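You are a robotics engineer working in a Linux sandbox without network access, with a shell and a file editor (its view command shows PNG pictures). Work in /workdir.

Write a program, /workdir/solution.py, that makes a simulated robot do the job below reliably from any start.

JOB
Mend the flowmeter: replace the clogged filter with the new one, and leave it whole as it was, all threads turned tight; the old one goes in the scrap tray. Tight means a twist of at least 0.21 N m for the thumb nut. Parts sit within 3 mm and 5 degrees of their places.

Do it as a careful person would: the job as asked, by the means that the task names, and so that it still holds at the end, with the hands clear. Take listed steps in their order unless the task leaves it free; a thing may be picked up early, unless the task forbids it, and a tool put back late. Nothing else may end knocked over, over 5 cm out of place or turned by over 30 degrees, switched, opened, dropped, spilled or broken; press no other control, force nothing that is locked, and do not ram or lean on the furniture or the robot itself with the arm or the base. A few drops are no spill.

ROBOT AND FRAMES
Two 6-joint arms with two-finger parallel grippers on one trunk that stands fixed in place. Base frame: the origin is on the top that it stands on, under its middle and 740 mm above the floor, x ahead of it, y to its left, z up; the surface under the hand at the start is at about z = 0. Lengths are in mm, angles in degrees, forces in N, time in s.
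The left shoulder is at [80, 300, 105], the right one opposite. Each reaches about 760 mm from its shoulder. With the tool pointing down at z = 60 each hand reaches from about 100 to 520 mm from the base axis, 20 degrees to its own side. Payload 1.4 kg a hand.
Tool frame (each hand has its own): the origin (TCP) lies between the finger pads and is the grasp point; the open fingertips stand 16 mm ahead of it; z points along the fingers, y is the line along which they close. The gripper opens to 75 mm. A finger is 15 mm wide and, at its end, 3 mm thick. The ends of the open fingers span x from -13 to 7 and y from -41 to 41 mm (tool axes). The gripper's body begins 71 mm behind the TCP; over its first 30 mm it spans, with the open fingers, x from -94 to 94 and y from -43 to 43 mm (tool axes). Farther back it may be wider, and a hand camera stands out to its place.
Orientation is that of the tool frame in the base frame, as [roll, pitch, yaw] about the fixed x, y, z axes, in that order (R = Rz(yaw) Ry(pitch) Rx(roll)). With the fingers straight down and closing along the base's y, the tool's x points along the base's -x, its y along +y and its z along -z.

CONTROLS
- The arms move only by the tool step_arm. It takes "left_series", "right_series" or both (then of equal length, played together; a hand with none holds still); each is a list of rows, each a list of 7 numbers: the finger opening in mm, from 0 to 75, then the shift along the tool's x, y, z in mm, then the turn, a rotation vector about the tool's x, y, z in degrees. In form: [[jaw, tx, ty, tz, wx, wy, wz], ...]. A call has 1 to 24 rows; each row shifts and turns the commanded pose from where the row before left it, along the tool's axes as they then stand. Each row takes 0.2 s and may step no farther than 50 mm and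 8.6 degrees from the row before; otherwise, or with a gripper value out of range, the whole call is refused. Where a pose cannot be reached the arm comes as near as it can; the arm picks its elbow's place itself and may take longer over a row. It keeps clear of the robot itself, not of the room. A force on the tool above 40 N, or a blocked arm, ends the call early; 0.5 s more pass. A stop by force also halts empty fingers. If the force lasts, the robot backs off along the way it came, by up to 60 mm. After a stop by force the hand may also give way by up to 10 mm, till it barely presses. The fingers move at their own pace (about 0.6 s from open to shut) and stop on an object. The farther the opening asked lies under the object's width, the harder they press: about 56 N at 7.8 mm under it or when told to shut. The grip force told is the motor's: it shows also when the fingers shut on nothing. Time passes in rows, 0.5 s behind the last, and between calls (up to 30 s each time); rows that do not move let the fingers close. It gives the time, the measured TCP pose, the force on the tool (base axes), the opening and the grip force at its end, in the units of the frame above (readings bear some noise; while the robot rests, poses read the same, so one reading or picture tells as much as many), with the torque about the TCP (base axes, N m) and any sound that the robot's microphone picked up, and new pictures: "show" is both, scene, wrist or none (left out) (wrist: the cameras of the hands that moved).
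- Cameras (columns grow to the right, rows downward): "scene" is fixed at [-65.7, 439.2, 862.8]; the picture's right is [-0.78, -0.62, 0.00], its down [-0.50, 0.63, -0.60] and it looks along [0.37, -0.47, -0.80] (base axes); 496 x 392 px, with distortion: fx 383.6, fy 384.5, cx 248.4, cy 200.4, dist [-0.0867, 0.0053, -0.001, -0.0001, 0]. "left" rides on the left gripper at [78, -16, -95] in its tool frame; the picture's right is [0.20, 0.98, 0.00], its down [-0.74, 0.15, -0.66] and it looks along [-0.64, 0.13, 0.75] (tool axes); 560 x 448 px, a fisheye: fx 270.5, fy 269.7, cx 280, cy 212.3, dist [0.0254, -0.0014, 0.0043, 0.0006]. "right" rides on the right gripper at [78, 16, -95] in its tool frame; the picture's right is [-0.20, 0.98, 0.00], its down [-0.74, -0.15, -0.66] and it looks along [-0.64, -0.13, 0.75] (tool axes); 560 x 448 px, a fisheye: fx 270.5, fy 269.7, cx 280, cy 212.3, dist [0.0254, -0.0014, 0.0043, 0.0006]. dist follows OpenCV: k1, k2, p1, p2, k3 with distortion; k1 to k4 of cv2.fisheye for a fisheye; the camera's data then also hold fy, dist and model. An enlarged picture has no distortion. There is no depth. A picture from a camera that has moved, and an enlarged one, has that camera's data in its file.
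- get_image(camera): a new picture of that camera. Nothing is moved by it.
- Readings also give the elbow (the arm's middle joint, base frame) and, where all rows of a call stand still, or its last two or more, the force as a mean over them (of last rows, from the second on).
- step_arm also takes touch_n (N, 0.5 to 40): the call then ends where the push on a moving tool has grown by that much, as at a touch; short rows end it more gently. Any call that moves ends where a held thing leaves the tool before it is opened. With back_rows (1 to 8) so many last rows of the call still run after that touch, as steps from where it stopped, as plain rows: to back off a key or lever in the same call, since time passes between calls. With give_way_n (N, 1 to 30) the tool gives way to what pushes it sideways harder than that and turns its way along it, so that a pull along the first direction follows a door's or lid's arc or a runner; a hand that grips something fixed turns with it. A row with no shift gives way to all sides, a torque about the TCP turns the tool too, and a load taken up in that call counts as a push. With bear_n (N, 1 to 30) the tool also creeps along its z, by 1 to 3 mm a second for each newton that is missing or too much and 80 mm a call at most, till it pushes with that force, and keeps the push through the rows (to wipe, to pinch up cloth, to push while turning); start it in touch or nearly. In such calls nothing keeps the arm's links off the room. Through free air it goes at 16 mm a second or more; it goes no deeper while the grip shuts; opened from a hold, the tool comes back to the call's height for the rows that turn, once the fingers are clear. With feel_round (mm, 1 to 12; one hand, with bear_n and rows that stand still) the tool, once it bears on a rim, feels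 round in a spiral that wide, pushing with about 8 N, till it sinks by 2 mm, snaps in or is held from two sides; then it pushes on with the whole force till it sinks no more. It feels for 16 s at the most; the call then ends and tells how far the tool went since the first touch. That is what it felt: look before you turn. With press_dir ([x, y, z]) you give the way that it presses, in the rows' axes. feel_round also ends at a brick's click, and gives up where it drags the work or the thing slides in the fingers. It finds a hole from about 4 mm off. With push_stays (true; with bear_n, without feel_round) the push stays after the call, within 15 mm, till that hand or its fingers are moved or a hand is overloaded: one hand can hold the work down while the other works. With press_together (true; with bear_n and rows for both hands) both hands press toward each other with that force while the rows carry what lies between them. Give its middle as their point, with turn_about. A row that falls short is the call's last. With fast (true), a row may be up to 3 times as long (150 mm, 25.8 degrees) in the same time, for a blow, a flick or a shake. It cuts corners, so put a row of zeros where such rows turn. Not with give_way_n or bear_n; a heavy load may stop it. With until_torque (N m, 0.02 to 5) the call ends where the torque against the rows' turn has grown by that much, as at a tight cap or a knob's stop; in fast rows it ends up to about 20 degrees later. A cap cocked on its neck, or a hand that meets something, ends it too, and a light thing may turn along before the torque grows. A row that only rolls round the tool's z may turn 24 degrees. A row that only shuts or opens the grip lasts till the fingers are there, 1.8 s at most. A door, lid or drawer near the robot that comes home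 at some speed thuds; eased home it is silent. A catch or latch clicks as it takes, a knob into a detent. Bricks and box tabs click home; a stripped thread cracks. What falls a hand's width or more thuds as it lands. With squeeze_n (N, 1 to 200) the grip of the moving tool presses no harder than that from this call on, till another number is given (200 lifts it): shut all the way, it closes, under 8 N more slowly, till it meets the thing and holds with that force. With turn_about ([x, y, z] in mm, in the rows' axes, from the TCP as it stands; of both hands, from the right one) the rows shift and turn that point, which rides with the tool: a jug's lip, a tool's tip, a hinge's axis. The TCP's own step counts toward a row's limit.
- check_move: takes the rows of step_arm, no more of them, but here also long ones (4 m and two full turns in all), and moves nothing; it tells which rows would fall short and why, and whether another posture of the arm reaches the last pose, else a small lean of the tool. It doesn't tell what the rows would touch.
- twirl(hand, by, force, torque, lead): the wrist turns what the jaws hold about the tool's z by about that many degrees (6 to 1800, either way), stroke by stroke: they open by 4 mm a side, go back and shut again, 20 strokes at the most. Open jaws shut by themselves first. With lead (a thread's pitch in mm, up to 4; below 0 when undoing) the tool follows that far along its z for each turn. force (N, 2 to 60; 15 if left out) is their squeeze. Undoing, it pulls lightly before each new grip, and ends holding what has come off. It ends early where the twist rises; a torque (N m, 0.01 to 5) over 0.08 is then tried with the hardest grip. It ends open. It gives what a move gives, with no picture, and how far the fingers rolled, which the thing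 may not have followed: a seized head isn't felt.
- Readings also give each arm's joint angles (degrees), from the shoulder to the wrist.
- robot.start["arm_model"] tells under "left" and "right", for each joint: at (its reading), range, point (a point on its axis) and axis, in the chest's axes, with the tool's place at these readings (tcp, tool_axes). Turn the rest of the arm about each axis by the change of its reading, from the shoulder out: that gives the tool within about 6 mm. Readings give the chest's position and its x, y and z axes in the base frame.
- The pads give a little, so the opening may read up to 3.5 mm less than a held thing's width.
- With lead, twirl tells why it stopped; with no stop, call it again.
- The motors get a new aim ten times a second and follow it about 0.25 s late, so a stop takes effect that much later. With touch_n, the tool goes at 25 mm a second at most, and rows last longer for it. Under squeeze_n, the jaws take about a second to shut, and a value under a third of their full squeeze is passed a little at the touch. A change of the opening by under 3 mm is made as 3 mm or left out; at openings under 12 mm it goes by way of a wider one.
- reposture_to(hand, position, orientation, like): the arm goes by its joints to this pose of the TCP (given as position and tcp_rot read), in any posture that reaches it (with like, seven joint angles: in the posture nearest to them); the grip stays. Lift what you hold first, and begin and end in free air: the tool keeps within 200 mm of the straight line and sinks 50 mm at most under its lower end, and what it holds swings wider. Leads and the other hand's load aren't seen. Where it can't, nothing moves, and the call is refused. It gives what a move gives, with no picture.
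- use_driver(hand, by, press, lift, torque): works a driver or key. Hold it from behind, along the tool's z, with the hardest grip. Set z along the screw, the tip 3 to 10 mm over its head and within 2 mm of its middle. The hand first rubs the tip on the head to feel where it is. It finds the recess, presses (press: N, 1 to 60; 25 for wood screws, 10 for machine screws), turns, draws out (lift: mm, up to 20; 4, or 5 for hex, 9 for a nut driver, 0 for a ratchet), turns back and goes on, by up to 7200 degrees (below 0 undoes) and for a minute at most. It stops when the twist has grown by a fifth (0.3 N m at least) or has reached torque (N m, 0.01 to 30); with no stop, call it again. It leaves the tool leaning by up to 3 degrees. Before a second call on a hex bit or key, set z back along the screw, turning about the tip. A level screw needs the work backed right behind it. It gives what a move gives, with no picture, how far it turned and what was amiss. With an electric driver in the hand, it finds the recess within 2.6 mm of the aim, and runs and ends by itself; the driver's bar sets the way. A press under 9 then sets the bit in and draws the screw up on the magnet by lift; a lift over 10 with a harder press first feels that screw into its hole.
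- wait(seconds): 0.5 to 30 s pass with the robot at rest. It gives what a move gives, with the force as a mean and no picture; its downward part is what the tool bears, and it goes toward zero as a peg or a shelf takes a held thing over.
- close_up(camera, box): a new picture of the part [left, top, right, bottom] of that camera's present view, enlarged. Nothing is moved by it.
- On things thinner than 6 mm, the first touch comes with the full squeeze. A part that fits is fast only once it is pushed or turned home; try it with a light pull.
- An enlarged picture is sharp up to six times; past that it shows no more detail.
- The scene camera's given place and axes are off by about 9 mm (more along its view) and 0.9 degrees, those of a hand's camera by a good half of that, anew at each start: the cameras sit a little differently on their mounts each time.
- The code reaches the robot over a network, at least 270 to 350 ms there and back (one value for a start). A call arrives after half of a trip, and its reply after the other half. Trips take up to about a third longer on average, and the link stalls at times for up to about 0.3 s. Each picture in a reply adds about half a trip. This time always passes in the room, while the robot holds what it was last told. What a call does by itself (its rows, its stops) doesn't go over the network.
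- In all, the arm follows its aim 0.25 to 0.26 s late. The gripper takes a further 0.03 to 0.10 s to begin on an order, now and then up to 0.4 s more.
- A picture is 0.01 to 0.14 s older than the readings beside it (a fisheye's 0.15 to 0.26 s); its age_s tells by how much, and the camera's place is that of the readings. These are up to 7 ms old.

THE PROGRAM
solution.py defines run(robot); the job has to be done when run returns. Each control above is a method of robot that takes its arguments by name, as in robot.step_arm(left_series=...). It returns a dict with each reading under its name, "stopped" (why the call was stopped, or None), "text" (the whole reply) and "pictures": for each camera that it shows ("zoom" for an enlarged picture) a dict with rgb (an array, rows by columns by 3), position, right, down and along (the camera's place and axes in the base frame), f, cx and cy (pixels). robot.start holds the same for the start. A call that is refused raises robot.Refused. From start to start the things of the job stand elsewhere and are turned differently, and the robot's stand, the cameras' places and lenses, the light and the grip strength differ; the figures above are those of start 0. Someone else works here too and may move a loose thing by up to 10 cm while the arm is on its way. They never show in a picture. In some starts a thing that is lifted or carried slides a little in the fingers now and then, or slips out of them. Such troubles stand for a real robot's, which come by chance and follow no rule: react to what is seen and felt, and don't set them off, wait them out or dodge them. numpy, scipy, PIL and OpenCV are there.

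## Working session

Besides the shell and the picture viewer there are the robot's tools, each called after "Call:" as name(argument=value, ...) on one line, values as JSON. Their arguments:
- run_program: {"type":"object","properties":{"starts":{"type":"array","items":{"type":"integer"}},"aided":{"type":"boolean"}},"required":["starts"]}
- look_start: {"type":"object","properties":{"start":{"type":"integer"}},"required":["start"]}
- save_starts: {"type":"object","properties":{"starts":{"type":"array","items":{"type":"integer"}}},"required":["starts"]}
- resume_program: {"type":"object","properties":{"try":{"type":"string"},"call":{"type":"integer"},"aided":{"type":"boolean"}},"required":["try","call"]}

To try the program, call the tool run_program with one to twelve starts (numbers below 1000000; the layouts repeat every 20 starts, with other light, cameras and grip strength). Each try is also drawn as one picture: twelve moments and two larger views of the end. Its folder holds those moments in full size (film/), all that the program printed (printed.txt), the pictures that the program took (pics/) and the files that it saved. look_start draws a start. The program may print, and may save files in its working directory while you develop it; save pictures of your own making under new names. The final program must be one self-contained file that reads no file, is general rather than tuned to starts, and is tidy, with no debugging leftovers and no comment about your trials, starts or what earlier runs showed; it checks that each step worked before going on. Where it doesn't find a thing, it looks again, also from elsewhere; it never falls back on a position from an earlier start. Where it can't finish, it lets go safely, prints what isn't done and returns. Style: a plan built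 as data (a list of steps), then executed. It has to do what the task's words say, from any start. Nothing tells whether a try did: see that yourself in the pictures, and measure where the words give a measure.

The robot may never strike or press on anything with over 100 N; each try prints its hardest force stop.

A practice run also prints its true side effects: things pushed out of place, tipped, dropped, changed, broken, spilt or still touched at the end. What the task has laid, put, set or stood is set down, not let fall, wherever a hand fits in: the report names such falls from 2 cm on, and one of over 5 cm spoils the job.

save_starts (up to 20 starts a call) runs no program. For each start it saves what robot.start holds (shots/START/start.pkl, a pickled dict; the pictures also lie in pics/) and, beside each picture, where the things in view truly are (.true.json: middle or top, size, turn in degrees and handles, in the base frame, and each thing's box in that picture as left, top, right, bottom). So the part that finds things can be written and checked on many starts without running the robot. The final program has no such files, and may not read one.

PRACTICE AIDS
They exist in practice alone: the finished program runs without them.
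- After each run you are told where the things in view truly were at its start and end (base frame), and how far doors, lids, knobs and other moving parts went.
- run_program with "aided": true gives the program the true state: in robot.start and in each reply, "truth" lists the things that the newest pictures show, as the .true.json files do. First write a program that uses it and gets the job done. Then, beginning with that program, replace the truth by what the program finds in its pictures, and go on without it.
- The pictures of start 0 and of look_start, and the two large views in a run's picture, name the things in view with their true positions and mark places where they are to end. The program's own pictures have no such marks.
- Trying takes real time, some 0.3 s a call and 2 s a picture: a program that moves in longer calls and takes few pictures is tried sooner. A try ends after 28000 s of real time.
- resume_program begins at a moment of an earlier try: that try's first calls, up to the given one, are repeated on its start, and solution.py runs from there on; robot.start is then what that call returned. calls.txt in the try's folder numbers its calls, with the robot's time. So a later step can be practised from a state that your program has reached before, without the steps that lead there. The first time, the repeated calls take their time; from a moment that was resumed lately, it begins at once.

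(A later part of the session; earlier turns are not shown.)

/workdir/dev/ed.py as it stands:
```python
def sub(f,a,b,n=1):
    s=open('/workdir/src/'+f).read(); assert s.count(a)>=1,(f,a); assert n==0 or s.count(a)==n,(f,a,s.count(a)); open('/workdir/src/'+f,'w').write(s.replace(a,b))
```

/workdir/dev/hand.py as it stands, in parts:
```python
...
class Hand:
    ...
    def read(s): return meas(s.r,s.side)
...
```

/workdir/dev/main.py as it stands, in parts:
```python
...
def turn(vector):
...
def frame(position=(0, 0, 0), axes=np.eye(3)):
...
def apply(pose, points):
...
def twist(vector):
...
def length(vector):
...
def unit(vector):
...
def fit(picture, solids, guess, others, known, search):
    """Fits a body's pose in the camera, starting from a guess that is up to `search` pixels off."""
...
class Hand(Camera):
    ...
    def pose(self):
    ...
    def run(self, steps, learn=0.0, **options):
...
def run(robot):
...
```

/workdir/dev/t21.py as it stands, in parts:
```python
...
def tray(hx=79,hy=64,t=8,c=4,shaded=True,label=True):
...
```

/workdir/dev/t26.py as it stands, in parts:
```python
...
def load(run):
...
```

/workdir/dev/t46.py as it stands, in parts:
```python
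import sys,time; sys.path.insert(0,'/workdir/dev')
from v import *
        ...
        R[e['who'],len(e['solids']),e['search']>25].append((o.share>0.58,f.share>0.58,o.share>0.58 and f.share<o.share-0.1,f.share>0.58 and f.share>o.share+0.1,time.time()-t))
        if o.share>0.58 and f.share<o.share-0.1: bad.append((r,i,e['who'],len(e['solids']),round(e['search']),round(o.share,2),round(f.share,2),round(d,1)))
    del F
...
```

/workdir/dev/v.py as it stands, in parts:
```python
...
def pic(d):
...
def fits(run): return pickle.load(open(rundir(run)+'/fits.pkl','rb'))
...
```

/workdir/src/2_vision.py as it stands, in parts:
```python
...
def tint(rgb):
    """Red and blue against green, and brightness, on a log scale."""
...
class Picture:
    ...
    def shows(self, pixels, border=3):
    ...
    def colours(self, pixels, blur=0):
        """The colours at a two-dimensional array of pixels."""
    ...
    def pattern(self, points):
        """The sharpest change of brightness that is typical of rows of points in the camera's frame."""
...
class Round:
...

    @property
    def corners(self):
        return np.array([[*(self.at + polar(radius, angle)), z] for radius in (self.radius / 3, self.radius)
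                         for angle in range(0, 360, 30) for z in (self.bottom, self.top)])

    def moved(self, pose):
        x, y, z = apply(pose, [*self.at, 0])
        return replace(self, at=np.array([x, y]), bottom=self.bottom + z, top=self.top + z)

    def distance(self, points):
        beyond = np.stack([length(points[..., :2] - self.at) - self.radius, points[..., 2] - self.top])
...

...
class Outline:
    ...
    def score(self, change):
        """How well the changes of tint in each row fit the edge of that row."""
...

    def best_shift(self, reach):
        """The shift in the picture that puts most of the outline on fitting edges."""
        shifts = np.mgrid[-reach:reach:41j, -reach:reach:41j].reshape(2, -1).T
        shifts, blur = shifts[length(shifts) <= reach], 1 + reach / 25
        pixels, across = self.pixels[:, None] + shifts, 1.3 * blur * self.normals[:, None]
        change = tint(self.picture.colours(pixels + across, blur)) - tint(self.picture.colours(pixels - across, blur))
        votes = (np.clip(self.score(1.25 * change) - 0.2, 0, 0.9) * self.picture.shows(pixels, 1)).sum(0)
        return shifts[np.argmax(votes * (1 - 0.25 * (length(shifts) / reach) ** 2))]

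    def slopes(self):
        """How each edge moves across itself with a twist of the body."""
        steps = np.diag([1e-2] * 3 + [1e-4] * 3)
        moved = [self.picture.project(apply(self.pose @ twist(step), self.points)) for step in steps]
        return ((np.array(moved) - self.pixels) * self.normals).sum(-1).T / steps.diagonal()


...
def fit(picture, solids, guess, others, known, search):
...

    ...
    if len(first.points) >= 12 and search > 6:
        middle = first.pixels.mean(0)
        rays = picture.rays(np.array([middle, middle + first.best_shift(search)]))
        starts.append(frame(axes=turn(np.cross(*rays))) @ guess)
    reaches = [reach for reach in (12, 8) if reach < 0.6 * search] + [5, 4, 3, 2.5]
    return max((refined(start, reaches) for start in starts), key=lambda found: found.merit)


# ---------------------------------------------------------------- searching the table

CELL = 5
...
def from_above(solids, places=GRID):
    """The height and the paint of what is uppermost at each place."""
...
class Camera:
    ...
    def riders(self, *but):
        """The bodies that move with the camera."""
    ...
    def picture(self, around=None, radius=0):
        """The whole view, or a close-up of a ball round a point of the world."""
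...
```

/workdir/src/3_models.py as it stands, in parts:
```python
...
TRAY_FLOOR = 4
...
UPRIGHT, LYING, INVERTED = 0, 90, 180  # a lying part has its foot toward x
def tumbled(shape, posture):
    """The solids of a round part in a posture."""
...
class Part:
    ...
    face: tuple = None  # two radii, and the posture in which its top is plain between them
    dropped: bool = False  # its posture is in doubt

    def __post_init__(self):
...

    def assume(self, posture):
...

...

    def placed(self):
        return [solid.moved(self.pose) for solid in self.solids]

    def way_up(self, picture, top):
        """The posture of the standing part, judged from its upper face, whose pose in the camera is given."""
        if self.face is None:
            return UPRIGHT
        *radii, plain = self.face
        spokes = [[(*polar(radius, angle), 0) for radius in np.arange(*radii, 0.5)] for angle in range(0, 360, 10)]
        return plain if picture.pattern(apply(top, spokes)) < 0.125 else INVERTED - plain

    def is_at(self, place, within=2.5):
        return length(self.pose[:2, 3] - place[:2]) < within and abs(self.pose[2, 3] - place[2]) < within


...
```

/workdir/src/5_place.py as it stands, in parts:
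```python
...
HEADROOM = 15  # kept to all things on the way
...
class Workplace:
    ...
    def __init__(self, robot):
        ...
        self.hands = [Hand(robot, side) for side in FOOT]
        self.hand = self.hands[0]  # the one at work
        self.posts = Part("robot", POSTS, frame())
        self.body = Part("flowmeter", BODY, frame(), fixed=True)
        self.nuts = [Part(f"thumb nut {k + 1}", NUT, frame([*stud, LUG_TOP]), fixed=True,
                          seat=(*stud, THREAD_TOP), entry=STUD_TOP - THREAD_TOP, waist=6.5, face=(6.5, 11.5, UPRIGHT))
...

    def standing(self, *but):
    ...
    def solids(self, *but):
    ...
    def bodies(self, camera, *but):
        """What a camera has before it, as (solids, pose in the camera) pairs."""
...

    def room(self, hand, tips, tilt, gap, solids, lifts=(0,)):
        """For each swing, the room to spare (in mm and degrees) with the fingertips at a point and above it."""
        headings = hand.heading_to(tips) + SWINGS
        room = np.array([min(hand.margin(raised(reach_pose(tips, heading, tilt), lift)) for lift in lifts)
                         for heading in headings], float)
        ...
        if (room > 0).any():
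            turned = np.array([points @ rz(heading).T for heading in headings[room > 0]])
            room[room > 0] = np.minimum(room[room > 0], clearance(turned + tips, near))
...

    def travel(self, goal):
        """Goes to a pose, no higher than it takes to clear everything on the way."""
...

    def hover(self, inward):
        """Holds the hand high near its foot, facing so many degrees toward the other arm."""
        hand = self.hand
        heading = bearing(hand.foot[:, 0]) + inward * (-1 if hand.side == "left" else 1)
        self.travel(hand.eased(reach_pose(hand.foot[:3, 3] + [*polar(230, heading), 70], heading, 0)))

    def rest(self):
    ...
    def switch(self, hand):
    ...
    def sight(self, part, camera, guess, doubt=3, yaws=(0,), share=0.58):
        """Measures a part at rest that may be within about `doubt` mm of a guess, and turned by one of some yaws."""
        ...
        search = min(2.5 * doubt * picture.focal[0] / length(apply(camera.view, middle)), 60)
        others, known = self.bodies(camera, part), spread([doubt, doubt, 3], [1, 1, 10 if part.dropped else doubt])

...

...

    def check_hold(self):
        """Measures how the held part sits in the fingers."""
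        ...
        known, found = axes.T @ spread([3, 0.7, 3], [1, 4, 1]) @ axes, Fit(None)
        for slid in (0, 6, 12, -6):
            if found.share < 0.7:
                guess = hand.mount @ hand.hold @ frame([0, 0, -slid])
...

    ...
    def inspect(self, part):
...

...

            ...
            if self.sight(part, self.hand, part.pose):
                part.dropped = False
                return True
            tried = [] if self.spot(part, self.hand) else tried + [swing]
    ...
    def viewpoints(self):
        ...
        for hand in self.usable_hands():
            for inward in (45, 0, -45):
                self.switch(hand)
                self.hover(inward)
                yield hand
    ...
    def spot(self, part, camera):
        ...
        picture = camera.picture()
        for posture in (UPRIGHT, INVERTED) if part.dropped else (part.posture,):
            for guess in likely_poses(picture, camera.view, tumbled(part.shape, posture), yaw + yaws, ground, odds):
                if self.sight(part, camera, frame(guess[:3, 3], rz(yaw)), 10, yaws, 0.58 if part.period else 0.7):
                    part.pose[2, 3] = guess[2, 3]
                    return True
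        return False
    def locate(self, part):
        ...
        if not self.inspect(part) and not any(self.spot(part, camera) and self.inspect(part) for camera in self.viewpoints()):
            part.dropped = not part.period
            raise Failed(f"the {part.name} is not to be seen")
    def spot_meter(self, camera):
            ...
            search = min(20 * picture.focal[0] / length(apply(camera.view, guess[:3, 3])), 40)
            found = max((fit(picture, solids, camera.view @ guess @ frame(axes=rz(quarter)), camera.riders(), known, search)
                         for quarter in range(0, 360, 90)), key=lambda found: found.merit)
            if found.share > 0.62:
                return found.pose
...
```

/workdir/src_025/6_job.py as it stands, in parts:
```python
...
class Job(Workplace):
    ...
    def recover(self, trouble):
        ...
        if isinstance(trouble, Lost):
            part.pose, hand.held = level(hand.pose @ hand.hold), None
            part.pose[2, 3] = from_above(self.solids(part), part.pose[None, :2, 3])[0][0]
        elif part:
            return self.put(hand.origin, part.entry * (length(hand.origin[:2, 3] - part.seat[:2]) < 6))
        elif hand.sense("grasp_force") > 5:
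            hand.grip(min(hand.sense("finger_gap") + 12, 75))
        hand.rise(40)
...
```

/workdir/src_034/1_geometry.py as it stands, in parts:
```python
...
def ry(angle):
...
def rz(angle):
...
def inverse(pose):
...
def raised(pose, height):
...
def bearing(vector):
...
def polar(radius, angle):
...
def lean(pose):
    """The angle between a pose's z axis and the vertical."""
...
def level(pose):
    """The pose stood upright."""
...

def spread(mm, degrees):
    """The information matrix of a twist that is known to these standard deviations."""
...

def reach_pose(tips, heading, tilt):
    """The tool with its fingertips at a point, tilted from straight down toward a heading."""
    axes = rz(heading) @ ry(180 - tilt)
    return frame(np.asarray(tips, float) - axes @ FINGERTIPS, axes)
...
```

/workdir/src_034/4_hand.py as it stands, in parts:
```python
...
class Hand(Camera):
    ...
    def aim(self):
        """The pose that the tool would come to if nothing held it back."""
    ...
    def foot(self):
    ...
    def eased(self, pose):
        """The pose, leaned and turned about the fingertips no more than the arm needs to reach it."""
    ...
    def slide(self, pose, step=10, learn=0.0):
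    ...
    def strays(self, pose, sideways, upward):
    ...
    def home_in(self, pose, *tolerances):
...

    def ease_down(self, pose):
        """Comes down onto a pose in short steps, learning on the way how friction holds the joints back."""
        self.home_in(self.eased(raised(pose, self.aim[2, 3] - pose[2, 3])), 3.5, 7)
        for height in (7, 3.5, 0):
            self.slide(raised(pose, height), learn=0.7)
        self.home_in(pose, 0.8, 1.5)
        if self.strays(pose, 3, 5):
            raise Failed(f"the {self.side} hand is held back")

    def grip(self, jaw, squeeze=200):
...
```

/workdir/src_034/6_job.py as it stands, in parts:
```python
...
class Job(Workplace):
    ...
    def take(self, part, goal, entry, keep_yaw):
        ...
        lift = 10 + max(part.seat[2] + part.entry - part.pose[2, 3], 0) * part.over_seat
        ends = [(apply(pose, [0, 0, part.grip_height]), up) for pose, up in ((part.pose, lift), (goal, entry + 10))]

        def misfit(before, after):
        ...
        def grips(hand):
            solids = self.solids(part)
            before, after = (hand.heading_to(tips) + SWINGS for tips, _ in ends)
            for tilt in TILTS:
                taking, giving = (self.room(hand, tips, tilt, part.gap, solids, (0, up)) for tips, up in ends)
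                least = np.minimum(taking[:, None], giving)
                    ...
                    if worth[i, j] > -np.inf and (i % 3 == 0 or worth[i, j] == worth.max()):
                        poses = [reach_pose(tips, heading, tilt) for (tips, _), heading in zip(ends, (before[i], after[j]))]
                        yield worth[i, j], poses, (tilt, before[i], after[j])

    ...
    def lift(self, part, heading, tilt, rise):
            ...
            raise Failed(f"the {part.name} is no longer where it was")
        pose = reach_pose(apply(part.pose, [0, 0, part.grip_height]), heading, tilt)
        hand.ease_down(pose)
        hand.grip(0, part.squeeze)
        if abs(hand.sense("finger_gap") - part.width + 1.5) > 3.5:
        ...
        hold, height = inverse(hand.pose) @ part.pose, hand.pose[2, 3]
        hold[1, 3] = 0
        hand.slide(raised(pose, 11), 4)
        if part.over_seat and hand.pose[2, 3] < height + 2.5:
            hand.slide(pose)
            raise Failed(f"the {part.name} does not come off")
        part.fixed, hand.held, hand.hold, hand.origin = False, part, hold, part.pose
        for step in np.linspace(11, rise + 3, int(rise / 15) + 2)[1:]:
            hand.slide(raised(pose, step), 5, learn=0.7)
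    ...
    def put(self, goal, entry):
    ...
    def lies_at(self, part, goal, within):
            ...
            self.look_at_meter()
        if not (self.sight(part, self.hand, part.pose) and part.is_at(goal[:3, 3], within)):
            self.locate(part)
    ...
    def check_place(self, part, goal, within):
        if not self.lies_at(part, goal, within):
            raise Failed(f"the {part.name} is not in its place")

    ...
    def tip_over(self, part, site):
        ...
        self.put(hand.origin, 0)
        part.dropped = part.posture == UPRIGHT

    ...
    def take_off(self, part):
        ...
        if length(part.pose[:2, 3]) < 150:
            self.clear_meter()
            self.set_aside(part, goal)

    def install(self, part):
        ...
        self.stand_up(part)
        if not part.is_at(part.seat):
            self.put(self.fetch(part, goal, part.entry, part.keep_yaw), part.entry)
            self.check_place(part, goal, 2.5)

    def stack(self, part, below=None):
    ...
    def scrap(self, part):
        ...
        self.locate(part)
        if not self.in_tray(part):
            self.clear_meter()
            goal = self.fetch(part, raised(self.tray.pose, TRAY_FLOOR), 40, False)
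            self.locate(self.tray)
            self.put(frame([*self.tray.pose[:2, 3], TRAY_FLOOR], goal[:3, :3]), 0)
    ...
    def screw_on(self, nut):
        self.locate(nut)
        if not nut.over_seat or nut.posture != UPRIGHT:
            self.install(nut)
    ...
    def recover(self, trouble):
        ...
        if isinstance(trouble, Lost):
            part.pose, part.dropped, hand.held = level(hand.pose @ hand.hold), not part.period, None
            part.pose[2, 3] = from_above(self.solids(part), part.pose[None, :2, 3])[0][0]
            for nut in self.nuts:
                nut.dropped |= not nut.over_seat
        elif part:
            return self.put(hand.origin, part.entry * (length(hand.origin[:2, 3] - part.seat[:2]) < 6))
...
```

View /workdir/view/a.png

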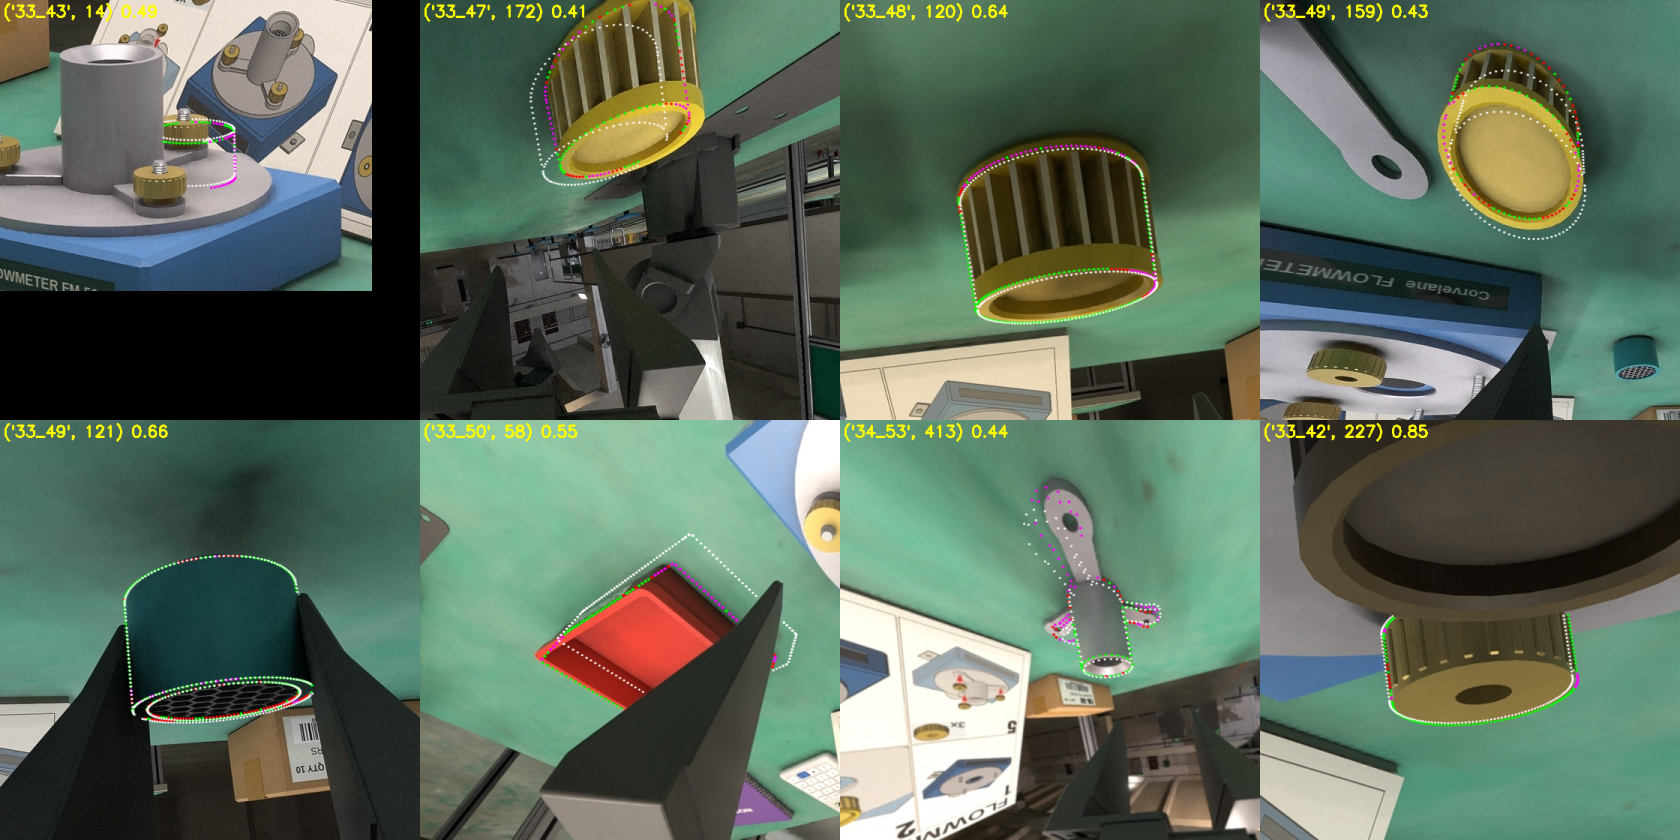

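```bash
cd /workdir; cat > /tmp/e.py <<'E'
import sys; sys.path.insert(0,'/workdir/dev')
from ed import sub
s=open('/workdir/src/2_vision.py').read()
a=s.index('    def best_shift(self, reach):'); b=s.index('    def slopes(self):')
s=s[:a]+'''    def best_shift(self, reach):
        """The pose, shifted across the picture and in depth, that puts most of the outline on fitting edges."""
        steps = np.mgrid[-1:1:29j, -1:1:29j, -0.5:0.5:3j].reshape(3, -1).T
        steps, middle, blur = steps[length(steps) <= 1], self.pixels.mean(0), 1 + reach / 25
        shifts, scales = reach * steps[:, :2], 1 + reach * steps[:, 2:] / self.picture.focal[0]
        pixels, across = middle + shifts + scales * (self.pixels - middle)[:, None], 1.3 * blur * self.normals[:, None]
        change = tint(self.picture.colours(pixels + across, blur)) - tint(self.picture.colours(pixels - across, blur))
        votes = (np.clip(self.score(1.25 * change) - 0.2, 0, 0.9) * self.picture.shows(pixels, 1)).sum(0)
        best = np.argmax(votes * (1 - 0.25 * length(steps) ** 2))
        rays, centre = self.picture.rays(np.array([middle, middle + shifts[best]])), apply(self.pose, self.points.mean(0))
        return frame(axes=turn(np.cross(*rays))) @ frame(centre / scales[best] - centre) @ self.pose

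'''+s[b:]
open('/workdir/src/2_vision.py','w').write(s)
sub('2_vision.py','''        middle = first.pixels.mean(0)
        rays = picture.rays(np.array([middle, middle + first.best_shift(search)]))
        starts.append(frame(axes=turn(np.cross(*rays))) @ guess)
''','''        starts.append(first.best_shift(search))
''')
E
python3 /tmp/e.py; python3 dev/build.py; sed -i 's/round(o.share,2),round(f.share,2),round(d,1))/"%.2f %.2f %.1f"%(o.share,f.share,d))/; s/e\[.search.\]>25\]/bool(e["search"]>25)]/' dev/t46.py; (python3 dev/t46.py 33_40 33_41 33_42 33_43 33_44 33_45 > /tmp/a.txt &  python3 dev/t46.py 33_46 33_47 33_48 33_49 33_50 33_51 34_53 > /tmp/b.txt; wait); cat /tmp/a.txt /tmp/b.txt | grep -v "look_at\|calibrate_m.*False"
```

```text
('<genexpr>', 1, True) 33 [32 31  1  0] t 0.22
('<genexpr>', 2, False) 4 [4 4 0 0] t 0.10
('<genexpr>', 2, True) 379 [353 351   5   0] t 0.26
('<genexpr>', 5, False) 48 [19 20  1  1] t 0.23
('<genexpr>', 5, True) 117 [11 12  1  1] t 0.33
('<genexpr>', 7, False) 40 [40 40  0  0] t 0.21
('<genexpr>', 21, False) 24 [19 17  0  0] t 0.69
('calibrate_mount', 5, True) 9 [9 9 0 0] t 0.21
('check_hold', 1, True) 12 [12 12  0  0] t 0.27
('check_hold', 2, True) 109 [109 109   1   0] t 0.28
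('check_hold', 7, True) 31 [31 31  0  0] t 0.35
('33_41', 93, '<genexpr>', 2, 42, '1.00 0.00 1.0')
('33_42', 216, '<genexpr>', 5, 29, '0.72 0.59 8.5')
('33_42', 227, '<genexpr>', 2, 60, '0.96 0.85 2.9')
('33_43', 14, '<genexpr>', 1, 58, '0.65 0.49 12.2')
('33_43', 108, '<genexpr>', 2, 38, '0.91 0.81 1.3')
('33_43', 132, '<genexpr>', 2, 36, '0.95 0.83 0.2')
('33_44', 152, '<genexpr>', 5, 11, '0.92 0.75 5.5')
('33_44', 213, '<genexpr>', 2, 36, '0.96 0.85 0.1')
('33_45', 105, 'check_hold', 2, 30, '0.82 0.71 0.5')
('<genexpr>', 1, False) 2 [0 0 0 0] t 0.09
('<genexpr>', 1, True) 55 [45 45  0  1] t 0.21
('<genexpr>', 2, False) 11 [4 4 0 0] t 0.04
('<genexpr>', 2, True) 527 [427 427   1   0] t 0.26
('<genexpr>', 5, False) 47 [26 25  2  0] t 0.24
('<genexpr>', 5, True) 90 [26 23  4  3] t 0.34
('<genexpr>', 7, False) 50 [47 46  1  0] t 0.21
('<genexpr>', 21, False) 28 [25 25  0  0] t 0.68
('calibrate_mount', 5, True) 12 [11 12  0  1] t 0.21
('check_hold', 1, True) 25 [24 24  0  0] t 0.26
('check_hold', 2, True) 135 [132 132   2   0] t 0.28
('check_hold', 7, True) 29 [29 29  0  0] t 0.36
('33_46', 124, '<genexpr>', 5, 34, '0.65 0.53 12.1')
('33_47', 166, '<genexpr>', 5, 11, '0.75 0.65 0.1')
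('33_49', 121, 'check_hold', 2, 30, '0.88 0.66 0.5')
('33_50', 47, '<genexpr>', 5, 31, '0.63 0.48 3.4')
('33_50', 58, '<genexpr>', 5, 31, '0.82 0.54 5.8')
('33_50', 140, '<genexpr>', 2, 38, '0.94 0.81 0.9')
('33_51', 23, '<genexpr>', 5, 17, '0.82 0.69 0.6')
('33_51', 86, 'check_hold', 2, 30, '0.94 0.67 2.4')
('33_51', 123, '<genexpr>', 5, 35, '0.70 0.60 6.8')
('34_53', 413, '<genexpr>', 7, 22, '0.64 0.44 2.1')
```

```bash
cd /workdir; cat dev/build.py; cat > dev/t48.py <<'E'
import sys,pickle,time,glob,os
sys.path.insert(0,sys.argv[1]); import main; sys.path.insert(1,'/workdir/dev')
from v import *
from collections import defaultdict
if not os.path.exists('/tmp/set.pkl'):
    S=defaultdict(list)
    for r in ['33_%d'%k for k in range(40,52)]:
        G=defaultdict(list)
        for e in fits(r):
            if e['search']>6 and e['fit'].share>0.72 and e['fit'].count>40: G[e['who'],len(e['solids']),e['solids'][0].paint].append(e)
        for k,v in G.items(): S[k]+=v[::max(len(v)//3,1)][:3]
    pickle.dump(S,open('/tmp/set.pkl','wb'))
S=pickle.load(open('/tmp/set.pkl','rb')); rng=np.random.default_rng(0)
for k,v in sorted(S.items()):
    if len(v)<8: continue
    R=[]
    for e in v:
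        p=pic(e['pic']); sd=np.sqrt(np.diag(np.linalg.inv(e['known'])))
        for m in (0.5,1.5,2.2):
            d=np.r_[unit(rng.normal(size=3))*np.minimum(sd[:3],12)*m,rng.normal(size=3)*np.minimum(sd[3:],0.05)*0.5*(k[1]<8)]
            f=fit(p,e['solids'],e['fit'].pose@twist(d),e['others'],e['known'],e['search'])
            off=length(f.pose[:3,3]-e['fit'].pose[:3,3])/max(1,length(f.pose[:3,3])/200)
            R.append((f.share>0.58 and off<2.5,f.share>0.58 and off>=2.5))
    R=np.array(R).reshape(-1,3,2); print(k,len(v),'right',R[...,0].sum(0),'wrong',R[...,1].sum(0))
E
mkdir -p /tmp/old; cat src_034/[1-7]*.py > /tmp/old/main.py; python3 - <<'E'
import subprocess
subprocess.run('python3 dev/t48.py /workdir/dev > /tmp/a.txt & sleep 60; python3 dev/t48.py /tmp/old > /tmp/b.txt; wait',shell=True)
E
paste /tmp/a.txt <(cut -d')' -f2 /tmp/b.txt)
```

```text
import glob
open('/workdir/dev/main.py','w').write(''.join(open(f).read() for f in sorted(glob.glob('/workdir/src/[0-9]*.py'))).rstrip()+'\n')
('<genexpr>', 1, 4) 36 right [36 35 34] wrong [0 1 0]	 36 right [36 35 30] wrong [0 1 0]
('<genexpr>', 2, 3) 36 right [36 36 35] wrong [0 0 1]	 36 right [36 36 35] wrong [0 0 1]
('<genexpr>', 2, 5) 36 right [36 36 36] wrong [0 0 0]	 36 right [36 35 34] wrong [0 1 0]
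('<genexpr>', 2, 8) 36 right [36 36 34] wrong [0 0 0]	 36 right [36 30 27] wrong [0 4 3]
('<genexpr>', 5, 7) 24 right [21 21 14] wrong [2 3 8]	 24 right [22 20 15] wrong [1 3 6]
('<genexpr>', 7, 2) 36 right [36 36 36] wrong [0 0 0]	 36 right [36 36 36] wrong [0 0 0]
('<genexpr>', 21, 1) 18 right [18 18 18] wrong [0 0 0]	 18 right [18 18 15] wrong [0 0 0]
('calibrate_mount', 5, 6) 31 right [31 19 18] wrong [0 3 1]	 31 right [31 19 16] wrong [0 3 1]
('check_hold', 1, 4) 25 right [24 25 24] wrong [1 0 1]	 25 right [25 24 22] wrong [0 1 1]
('check_hold', 2, 3) 36 right [36 36 30] wrong [0 0 0]	 36 right [36 36 24] wrong [0 0 1]
('check_hold', 2, 5) 35 right [35 28 30] wrong [0 4 4]	 35 right [35 30 24] wrong [0 4 4]
('check_hold', 2, 8) 24 right [24 24 22] wrong [0 0 0]	 24 right [24 24 20] wrong [0 0 1]
('check_hold', 7, 2) 36 right [36 36 36] wrong [0 0 0]	 36 right [36 36 36] wrong [0 0 0]
('look_at_meter', 19, 1) 9 right [9 5 6] wrong [0 0 0]	 9 right [9 6 5] wrong [0 0 0]
('look_at_meter', 21, 1) 24 right [24 15 12] wrong [0 0 0]	 24 right [24 13 11] wrong [0 0 0]
```

```bash
cd /workdir; for f in runs/02[5-9]_start*/trace.txt runs/03[0-4]_start*/trace.txt; do awk -v f=$f '/INJECTED/ {inj=$1} /== MARK/ {m=$0} /EXC (put|take|tip_over) Lost/ { if ($1-inj>25 || inj=="") {sub(/.*MARK/,"",m); print f, $1, $3, substr(m,1,44)} }' $f; done | sed 's/runs.//; s/.trace.txt//' | awk '{print}' | cut -c1-90
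```

```text
025_start23 897.9 put  (14, 'screw thumb nut 1 on tight') call 490
025_start24 559.1 put  (7, 'take off thumb nut 3') call 166 rt 433
025_start26 1089.4 put  (15, 'screw thumb nut 2 on tight') call 560
032_start25 1215.3 put  (8, 'take off the inlet nozzle') call 484 r
032_start26 2248.1 tip_over  (16, 'screw thumb nut 3 on tight') call 102
032_start38 1116.6 put  (13, 'fit the inlet nozzle') call 598 rt 86
033_start43 1086.7 put  (14, 'screw thumb nut 1 on tight') call 591
033_start47 1365.0 put  (13, 'fit the inlet nozzle') call 783 rt 12
034_start56 394.1 put  (6, 'take off thumb nut 2') call 124 rt 226
034_start60 783.5 take  (8, 'take off the inlet nozzle') call 381 r
```

```bash
cd /workdir; cat > /tmp/e.py <<'E'
import sys; sys.path.insert(0,'/workdir/dev')
from ed import sub
sub('1_geometry.py','''def spread(mm, degrees):''','''def leaning(pose):
    """The turn that takes the pose stood upright to the pose."""
    return pose[:3, :3] @ level(pose)[:3, :3].T


def spread(mm, degrees):''')
sub('1_geometry.py','''def reach_pose(tips, heading, tilt):
    """The tool with its fingertips at a point, tilted from straight down toward a heading."""
    axes = rz(heading) @ ry(180 - tilt)''','''def reach_pose(tips, heading, tilt, slope=np.eye(3)):
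    """The tool with its fingertips at a point, tilted toward a heading from square onto a slope."""
    axes = slope @ rz(heading) @ ry(180 - tilt)''')
sub('2_vision.py','''# ---------------------------------------------------------------- searching the table
''','''def best_fit(picture, solids, guesses, *arguments):
    return max((fit(picture, solids, guess, *arguments) for guess in guesses), key=lambda found: found.merit)


def fit_fallen(picture, solids, guess, others, period):
    """Fits a body that may have come to lean on something: first its round middle, then the rest."""
    top = max(solid.corners[:, 2].max() for solid in solids)
    leans = [np.eye(3)] + [turn([*polar(0.3, angle), 0]) for angle in range(0, 360, 60)]
    guesses = (guess @ frame([0, 0, top + rise], axes) @ frame([0, 0, -top])
               for rise in np.arange(-0.2 * top, 0.4 * top, 20) for axes in leans)
    middle = best_fit(picture, solids[:2], guesses, others, spread(15, [10, 10, 1]), 60).pose
    guesses = (middle @ frame(axes=rz(yaw)) for yaw in np.arange(-period / 2, period / 2 + 1, 6))
    return best_fit(picture, solids, guesses, others, spread(4, [4, 4, 6]), 6)


# ---------------------------------------------------------------- searching the table
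''')
sub('3_models.py','''    dropped: bool = False  # its posture is in doubt
''','''    unsure: bool = False  # it may have tumbled, or lean on something
    fallen: bool = False  # it has not been set down where it is
''')
sub('3_models.py','''    def placed(self):''','''    @property
    def leans(self):
        return lean(self.pose) > 4

    @property
    def postures(self):
        """The postures in which it may be found standing."""
        return (UPRIGHT, INVERTED) if self.unsure and not self.period else (self.posture,)

    def placed(self):''')
sub('3_models.py','''        return length(self.pose[:2, 3] - place[:2]) < within and abs(self.pose[2, 3] - place[2]) < within''',
'''        return max(length(self.pose[:2, 3] - place[:2]), abs(self.pose[2, 3] - place[2])) < within and not self.leans''')
sub('4_hand.py','''    def ease_down(self, pose):
        """Comes down onto a pose in short steps, learning on the way how friction holds the joints back."""
        self.home_in(self.eased(raised(pose, self.aim[2, 3] - pose[2, 3])), 3.5, 7)
        for height in (7, 3.5, 0):
            self.slide(raised(pose, height), learn=0.7)
        self.home_in(pose, 0.8, 1.5)
        if self.strays(pose, 3, 5):
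''','''    def ease_down(self, pose, up=np.array([0, 0, 1])):
        """Comes down onto a pose in short steps, learning on the way how friction holds the joints back."""
        self.home_in(self.eased(frame(up * ((self.aim - pose)[:3, 3] @ up)) @ pose), 3.5, 7)
        for height in (7, 3.5, 0):
            self.slide(frame(up * height) @ pose, learn=0.7)
            if self.strays(frame(up * height) @ pose, 12, 12):
                break
        else:
            self.home_in(pose, 0.8, 1.5)
        if self.strays(pose, 3, 5):
            self.snags.append(self.pose)
''')
sub('5_place.py','''    def room(self, hand, tips, tilt, gap, solids, lifts=(0,)):''','''    def room(self, hand, tips, tilt, gap, solids, lifts=(0,), slope=np.eye(3)):''')
sub('5_place.py','reach_pose(tips, heading, tilt), lift)) for lift in lifts)','reach_pose(tips, heading, tilt, slope), lift)) for lift in lifts)')
sub('5_place.py','[points @ rz(heading).T for heading','[points @ (slope @ rz(heading)).T for heading')
sub('5_place.py','''    def hover(self, inward):
        """Holds the hand high near its foot, facing so many degrees toward the other arm."""
        hand = self.hand
        heading = bearing(hand.foot[:, 0]) + inward * (-1 if hand.side == "left" else 1)
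        self.travel(hand.eased(reach_pose(hand.foot[:3, 3] + [*polar(230, heading), 70], heading, 0)))
''','''    def hover(self, inward, swing=0):
        """Holds the hand high near its foot, with the arm and the tool turned so far toward the other arm."""
        hand = self.hand
        arm, tool = bearing(hand.foot[:, 0]) + np.array([inward, inward + swing]) * (-1 if hand.side == "left" else 1)
        self.travel(hand.eased(reach_pose(hand.foot[:3, 3] + [*polar(230, arm), 70], tool, 0)))
''')
s=open('/workdir/src/5_place.py').read()
a=s.index('        others, known = self.bodies(camera, part), spread([doubt'); b=s.index('    def check_hold(self):')
s=s[:a]+'''        others, known = self.bodies(camera, part), spread([doubt, doubt, 3], [1, 1, 10 if part.unsure else doubt])
        guess = camera.view @ (level(guess) if part.unsure else guess)

        def fitted(posture, yaws):
            guesses = (guess @ frame(axes=rz(yaw)) for yaw in yaws)
            return best_fit(picture, tumbled(part.shape, posture), guesses, others, known, search)

        fits = [(1, posture, fitted(posture, yaws)) for posture in part.postures]
        if part.unsure:
            fits += [(0.8, posture, fit_fallen(picture, tumbled(part.shape, posture), guess, others, part.period))
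                     for posture in part.postures]
            fits += [] if part.period else [(1, LYING, fitted(LYING, range(0, 360, 30)))]
        odds, posture, found = max(fits, key=lambda entry: entry[0] * entry[2].share * entry[2].merit)
        pose, twins = inverse(camera.view) @ found.pose, (other for other in self.standing(part) if other.shape is part.shape)
        if found.share < share - 0.06 * (part.unsure and part.period > 0) or found.count <= 30 or lean(pose) > 50:
            return False
        if any(twin.is_at(pose[:3, 3], part.radius) for twin in twins):
            return False
        part.pose = pose if odds < 1 and lean(pose) > 4 else level(pose)
        part.assume(posture)
        if part.unsure and part.face and posture != LYING:
            part.judge_face(picture, found.pose)
        return True

'''+s[b:]
open('/workdir/src/5_place.py','w').write(s)
sub('3_models.py','''    def way_up(self, picture, top):
        """The posture of the standing part, judged from its upper face, whose pose in the camera is given."""
        if self.face is None:
            return UPRIGHT
        *radii, plain = self.face
        spokes = [[(*polar(radius, angle), 0) for radius in np.arange(*radii, 0.5)] for angle in range(0, 360, 10)]
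        return plain if picture.pattern(apply(top, spokes)) < 0.125 else INVERTED - plain
''','''    def judge_face(self, picture, pose):
        """Tells from its upper face which way up the standing part is, given its pose in the camera."""
        (*radii, plain), top = self.face, self.solids[0].top
        spokes = [[(*polar(radius, angle), top) for radius in np.arange(*radii, 0.5)] for angle in range(0, 360, 10)]
        self.assume(plain if picture.pattern(apply(pose, spokes)) < 0.125 else INVERTED - plain)
        self.pose = self.pose @ frame([0, 0, top - self.solids[0].top])
''')
sub('5_place.py','''        for slid in (0, 6, 12, -6):
            if found.share < 0.7:''','''        for slid in (0, 6, -6, *range(12, int(part.height - part.grip_height) + 6, 6)):
            if found.share < 0.75:''')
sub('5_place.py','''                part.dropped = False
                return True''','''                part.unsure = part.leans
                return True''')
sub('5_place.py','''            for inward in (45, 0, -45):
                self.switch(hand)
                self.hover(inward)''','''            for inward, swing in ((45, 0), (0, 80), (0, 0), (-45, 0), (30, -80)):
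                self.switch(hand)
                self.hover(inward, swing)''')
sub('5_place.py','''        for posture in (UPRIGHT, INVERTED) if part.dropped else (part.posture,):''','''        for posture in part.postures:''')
sub('5_place.py','''                    part.pose[2, 3] = guess[2, 3]
''','''                    part.pose[2, 3] = part.pose[2, 3] if part.leans else guess[2, 3]
''')
sub('5_place.py','part.dropped = not part.period','part.unsure = part.seat is not None')
sub('5_place.py','''            found = max((fit(picture, solids, camera.view @ guess @ frame(axes=rz(quarter)), camera.riders(), known, search)
                         for quarter in range(0, 360, 90)), key=lambda found: found.merit)
''','''            guesses = (camera.view @ guess @ frame(axes=rz(quarter)) for quarter in range(0, 360, 90))
            found = best_fit(picture, solids, guesses, camera.riders(), known, search)
''')
J='6_job.py'
sub(J,'''        ends = [(apply(pose, [0, 0, part.grip_height]), up) for pose, up in ((part.pose, lift), (goal, entry + 10))]
''','''        ends = [(apply(pose, [0, 0, part.grip_height]), (0, up), leaning(pose))
                for pose, up in ((part.pose, lift), (goal, entry + 10))]
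''')
sub(J,'for tips, _ in ends)\n','for tips, *_ in ends)\n')
sub(J,'solids, (0, up)) for tips, up in ends)','solids, *rest) for tips, *rest in ends)')
sub(J,'''                        poses = [reach_pose(tips, heading, tilt) for (tips, _), heading in zip(ends, (before[i], after[j]))]
''','''                        poses = [reach_pose(tips, heading, tilt, slope)
                                 for (tips, _, slope), heading in zip(ends, (before[i], after[j]))]
''')
sub(J,'''        hand = self.hand
        hand.grip(part.gap)
        self.travel(hand.eased(reach_pose(apply(part.pose, [0, 0, part.height + HEADROOM + 2]), heading, tilt)))
''','''        def grip_at(pose, height):
            return reach_pose(apply(pose, [0, 0, height]), heading, tilt, leaning(pose))

        hand = self.hand
        hand.grip(part.gap)
        self.travel(hand.eased(grip_at(part.pose, part.height + HEADROOM + 2)))
''')
sub(J,'''        pose = reach_pose(apply(part.pose, [0, 0, part.grip_height]), heading, tilt)
        hand.ease_down(pose)
''','''        pose = grip_at(part.pose, part.grip_height)
        hand.ease_down(pose, part.pose[:3, 2])
''')
sub(J,'''        hold[1, 3] = 0
''','''        hold[1, 3] = 0
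        if part.leans and part.over_seat:
            pose = grip_at(level(part.pose), part.grip_height + part.radius * length(part.pose[:2, 2]) - 5)
''')
sub(J,'''        part.fixed, hand.held, hand.hold, hand.origin = False, part, hold, part.pose
''','''        part.fixed = part.fallen = False
        hand.held, hand.hold, hand.origin = part, hold, level(part.pose)
''')
sub(J,'''        if not (self.sight(part, self.hand, part.pose) and part.is_at(goal[:3, 3], within)):''',
'''        if part.unsure or not (self.sight(part, self.hand, part.pose) and part.is_at(goal[:3, 3], within)):''')
sub(J,'''        if not self.lies_at(part, goal, within):
            raise''','''        posture = part.posture
        if not self.lies_at(part, goal, within) or part.posture != posture:
            raise''')
sub(J,'part.dropped = part.posture == UPRIGHT','part.unsure = part.posture == UPRIGHT')
sub(J,'''            self.clear_meter()
            self.set_aside(part, goal)
''','''            if not part.fallen:
                self.clear_meter()
            self.set_aside(part, goal)
''')
sub(J,'''        if not part.is_at(part.seat):
            self.put(self.fetch''','''        if part.fallen or not part.is_at(part.seat):
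            self.put(self.fetch''')
sub(J,'''        if not part.is_at(part.seat):
            if below:''','''        if not part.is_at(part.seat):
            if length(part.pose[:2, 3]) < 150 and part.fallen:
                self.take_off(part)
            if below:''')
sub(J,'''        if not self.in_tray(part):
            self.clear_meter()
            goal = self.fetch(part, raised(self.tray.pose, TRAY_FLOOR), 40, False)
''','''        if part.fallen or not self.in_tray(part):
            if not part.fallen:
                self.clear_meter()
            part.fallen = False
            goal = self.fetch(part, raised(self.tray.pose, TRAY_FLOOR), 40, False)
''')
sub(J,'if not nut.over_seat or nut.posture != UPRIGHT:','if not nut.over_seat or nut.posture != UPRIGHT or nut.leans or nut.fallen:')
sub(J,'''            part.pose, part.dropped, hand.held = level(hand.pose @ hand.hold), not part.period, None
            part.pose[2, 3] = from_above(self.solids(part), part.pose[None, :2, 3])[0][0]
            for nut in self.nuts:
                nut.dropped |= not nut.over_seat
''','''            part.pose, hand.held = level(hand.pose @ hand.hold), None
            part.pose[2, 3] = part.seat[2] if part.over_seat else from_above(self.solids(part), part.pose[None, :2, 3])[0][0]
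            part.unsure = part.fallen = True
            for nut in self.nuts:
                nut.unsure |= not nut.over_seat and length(nut.pose[:2, 3] - part.pose[:2, 3]) < part.radius + 90
''')
E
python3 /tmp/e.py; python3 dev/build.py; grep -n "dropped" src/*.py dev/w.py dev/mock.py; cat dev/mock.py
```

```text
# kinematic mock: python3 dev/mock.py layouts seed  (seed>0: loose things get moved)
import os; os.environ['OMP_NUM_THREADS']=os.environ['OPENBLAS_NUM_THREADS']='1'
import traceback,sys,pickle,json,glob,time; sys.path.insert(0,'/workdir/dev')
import main as M
from main import *
cv2.setNumThreads(1); np.set_printoptions(precision=0,suppress=True,linewidth=200)
class Ref(Exception): pass
class Robot:
    Refused=Ref
    def __init__(s,n):
        s.start=pickle.load(open(f'/workdir/shots/{n}/start.pkl','rb')); s.r=dict(s.start); s.t=0; s.worst={}; s.job=None; s.step=''
        s.T={k:frame(s.r[k+'_position'],Rotation.from_euler('xyz',s.r[k+'_tcp_rot'],True).as_matrix()) for k in FOOT}
        s.things={}
        for f in glob.glob(f'/workdir/shots/{n}/pics/*.true.json'):
            d=json.load(open(f)); s.things.update({t['name']:t for t in (d if isinstance(d,list) else d['things'])})
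        s.meter=((np.array(s.things['inlet nozzle']['centre'])-[17,0,93])/10).round()*10
        s.tall={}
        for k in ('leaflet','carton','calculator','notebook'):
            if k in s.things:
                t=s.things[k]; a,b,c=np.array(t['size'])/2
                P=box((-a,a),(-b,b),[0])+(box((-a,a),(30,40),[2*c]) if k=='leaflet' else box((-a,a),(-b,b),[2*c]))
                s.tall[k]=Block(P,UNKNOWN).moved(frame([*(t['centre']-s.meter)[:2],0],rz(t['yaw'])))
    def note(s,k,v):
        if v<s.worst.get(k,(1e9,))[0]: s.worst[k]=(round(v),s.step,'/'.join(f.name for f in traceback.extract_stack() if f.name in 'inspect take put take_stance spin tighten hover use'.split()))
    def step_arm(s,**kw):
        k='left' if 'left_series' in kw else 'right'; s.r=dict(s.r,text='',stopped=None); j=s.job; h=j.hands[k!='left']
        for row in kw[k+'_series']:
            f=3 if kw.get('fast') else 1
            if length(np.array(row[1:4]))>50*f or length(np.array(row[4:]))>8.6*f: raise Ref(f'row too long {row}')
            s.T[k]=s.T[k]@frame(row[1:4],turn(np.radians(row[4:]))); s.t+=.2
            q=backward(frame(-FOOT[k])@s.T[k]); s.note('limit',min(*(q-JOINT_LOW),*(JOINT_HIGH-q)))
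            cam=rz(-q[0])@apply(forward(q),HAND_CAMERA); tip=apply(forward(q),FINGERTIPS)
            s.note('self',min(length(cam-[0,0,min(cam[2],-30)])-112,length(tip[:2])-160+.5*(tip[2]+105)))
            if j.truth:
                P=frame(-s.meter)@s.T[k]; pts=apply(P,hand_points(row[0]))
                if h.held: pts=np.vstack([pts,apply(P@h.hold,h.held.points)])
                A=rz(q[0]); p=FOOT[k]-s.meter+A[:,0]*20; J=[p]
                for a,l in zip(q[1:4],([0,0,UPPER_ARM],FOREARM,[0,0,WRIST])): A=A@ry(a); p=p+A@l; J.append(p)
                J.append(apply(P,[-44,0,-90])); arm=np.vstack([np.linspace(a,b,8) for a,b in zip(J,J[1:])])
                for n,b in s.tall.items(): s.note(n[:4],b.distance(pts).min()); s.note(n[:4]+'A',b.distance(arm).min()-40)
                s.note('pole',length(arm[:,:2]+s.meter[:2]).min()-65)
        gap=row[0]
        if h.held: gap=h.held.width-1.5
        elif gap<19: gap=min(j.parts[2:-1],key=lambda p:length(j.truth[p][:3,3]+[0,0,p.grip_height]-apply(h.pose,FINGERTIPS))).width-1.5
        s.t+=1; s.r.update({k+'_finger_gap':gap,k+'_position':s.T[k][:3,3],k+'_tcp_rot':Rotation.from_matrix(s.T[k][:3,:3]).as_euler('xyz',True),k+'_torque':[0,0,.6*(row[0]==0)]}); return s.r
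    def wait(s,**kw): return s.r
    def check_move(s,**kw): return dict(text='')
    def reposture_to(s,**kw): return s.r
class FakePic:
    def __init__(s,j): s.j=j
    def hues(s,p):
        j=s.j; S=[x.moved(j.truth[q]) for q in j.truth for x in q.solids]+list(j.rb.tall.values())
        W=TABLE+j.rb.meter
        return np.where((np.min([x.distance(TABLE) for x in S],0)>0)&(W[...,0]>-30)&(abs(W[...,1])<680),GREEN,METAL)
class J(Job):
    truth=None
    def look_at_meter(s): return True
    def check_hold(s): return True
    def find_meter(s):
        rb=s.rb; m=frame(rb.meter); s.scene.mount=s.scene.mount@m; s.posts.pose=inverse(m)
        for h in s.hands: h.anchor=inverse(m)@h.anchor
        s.truth={p:p.pose.copy() for p in s.parts if p.pose is not None}
        for p in (s.new_filter,s.tray): t=rb.things[p.name]; s.truth[p]=frame([*(t['centre']-rb.meter)[:2],0],rz(t['yaw']))
        return True
    def seen(s,part,camera):
        v=camera.view; return len(Outline(camera.lens,part.solids,v@s.truth[part],s.bodies(camera,part)).points)
    def sight(s,part,camera,guess,doubt=3,yaws=0,share=0):
        if length(guess[:3,3]-s.truth[part][:3,3])<9 and s.seen(part,camera)>14: part.pose=s.truth[part].copy(); return True
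        return False
    def spot(s,part,camera):
        if camera is s.scene or s.seen(part,camera)>14: part.pose=s.truth[part].copy(); return True
    def press_down(s,pose,h,near): s.hand.slide(pose); return 0
    def let_go(s,part): s.truth[part]=part.pose.copy(); Job.let_go(s,part)
    def spin(s,nut,st,turns,sq): Job.spin(s,nut,st,.1,sq); nut.pose[2,3]=70 if sq>40 else 62; s.rb.note('stroke',abs(st[1]-st[2]))
    def free_spot(s,p,*a): r=Job.free_spot(s,p,*a); s.log.append('%s@%s'%(p.name[-6:],r[:2,3]+s.rb.meter[:2])); return r
    def take(s,p,*a): r=Job.take(s,p,*a); s.log.append(s.hand.side[0].upper()); return r
Hand.calibrate_mount=lambda h:True
def shove(j,p,rng):
    for _ in range(50):
        P=frame([*polar(rng.uniform(50,100),rng.uniform(0,360)),0])@j.truth[p]@frame(axes=rz(rng.uniform(-20,20))); P[2,3]=0
        S=[x.moved(j.truth[q]) for q in j.truth if q is not p for x in q.solids]+list(j.rb.tall.values())
        pts=apply(P,p.points); pts=np.vstack([pts,(pts+P[:3,3])/2])
        if min(x.distance(pts).min() for x in S)>12 and P[0,3]+j.rb.meter[0]>60: j.truth[p]=P; j.log.append('%s->%s'%(p.name[-6:],P[:2,3]+j.rb.meter[:2])); return
def one(n,seed):
    rb=Robot(n); j=rb.job=J(rb); j.rb=rb; j.log=[]; rng=np.random.default_rng(seed*100+n); t0=time.time()
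    for h in j.hands: h.errors[:]=0
    Camera.picture=lambda c,*a:FakePic(j)
    for i,st in enumerate(plan(j)):
        rb.step=i
        if seed:
            p={10:j.tray,11:j.new_filter,12:j.straightener,13:j.nozzle,15:j.nuts[1]}.get(i)
            if p: shove(j,p,rng)
        if execute(j,[st]): print('NOT DONE',st[0]); break
    print(n,'t%d rt%d'%(rb.t,time.time()-t0),' '.join(j.log),{k:v for k,v in rb.worst.items() if v[0]<{'limit':1,'self':3,'stroke':70}.get(k,25)},flush=True)
if __name__=='__main__':
    for n in eval(sys.argv[1]): one(n,int(sys.argv[2]))
```

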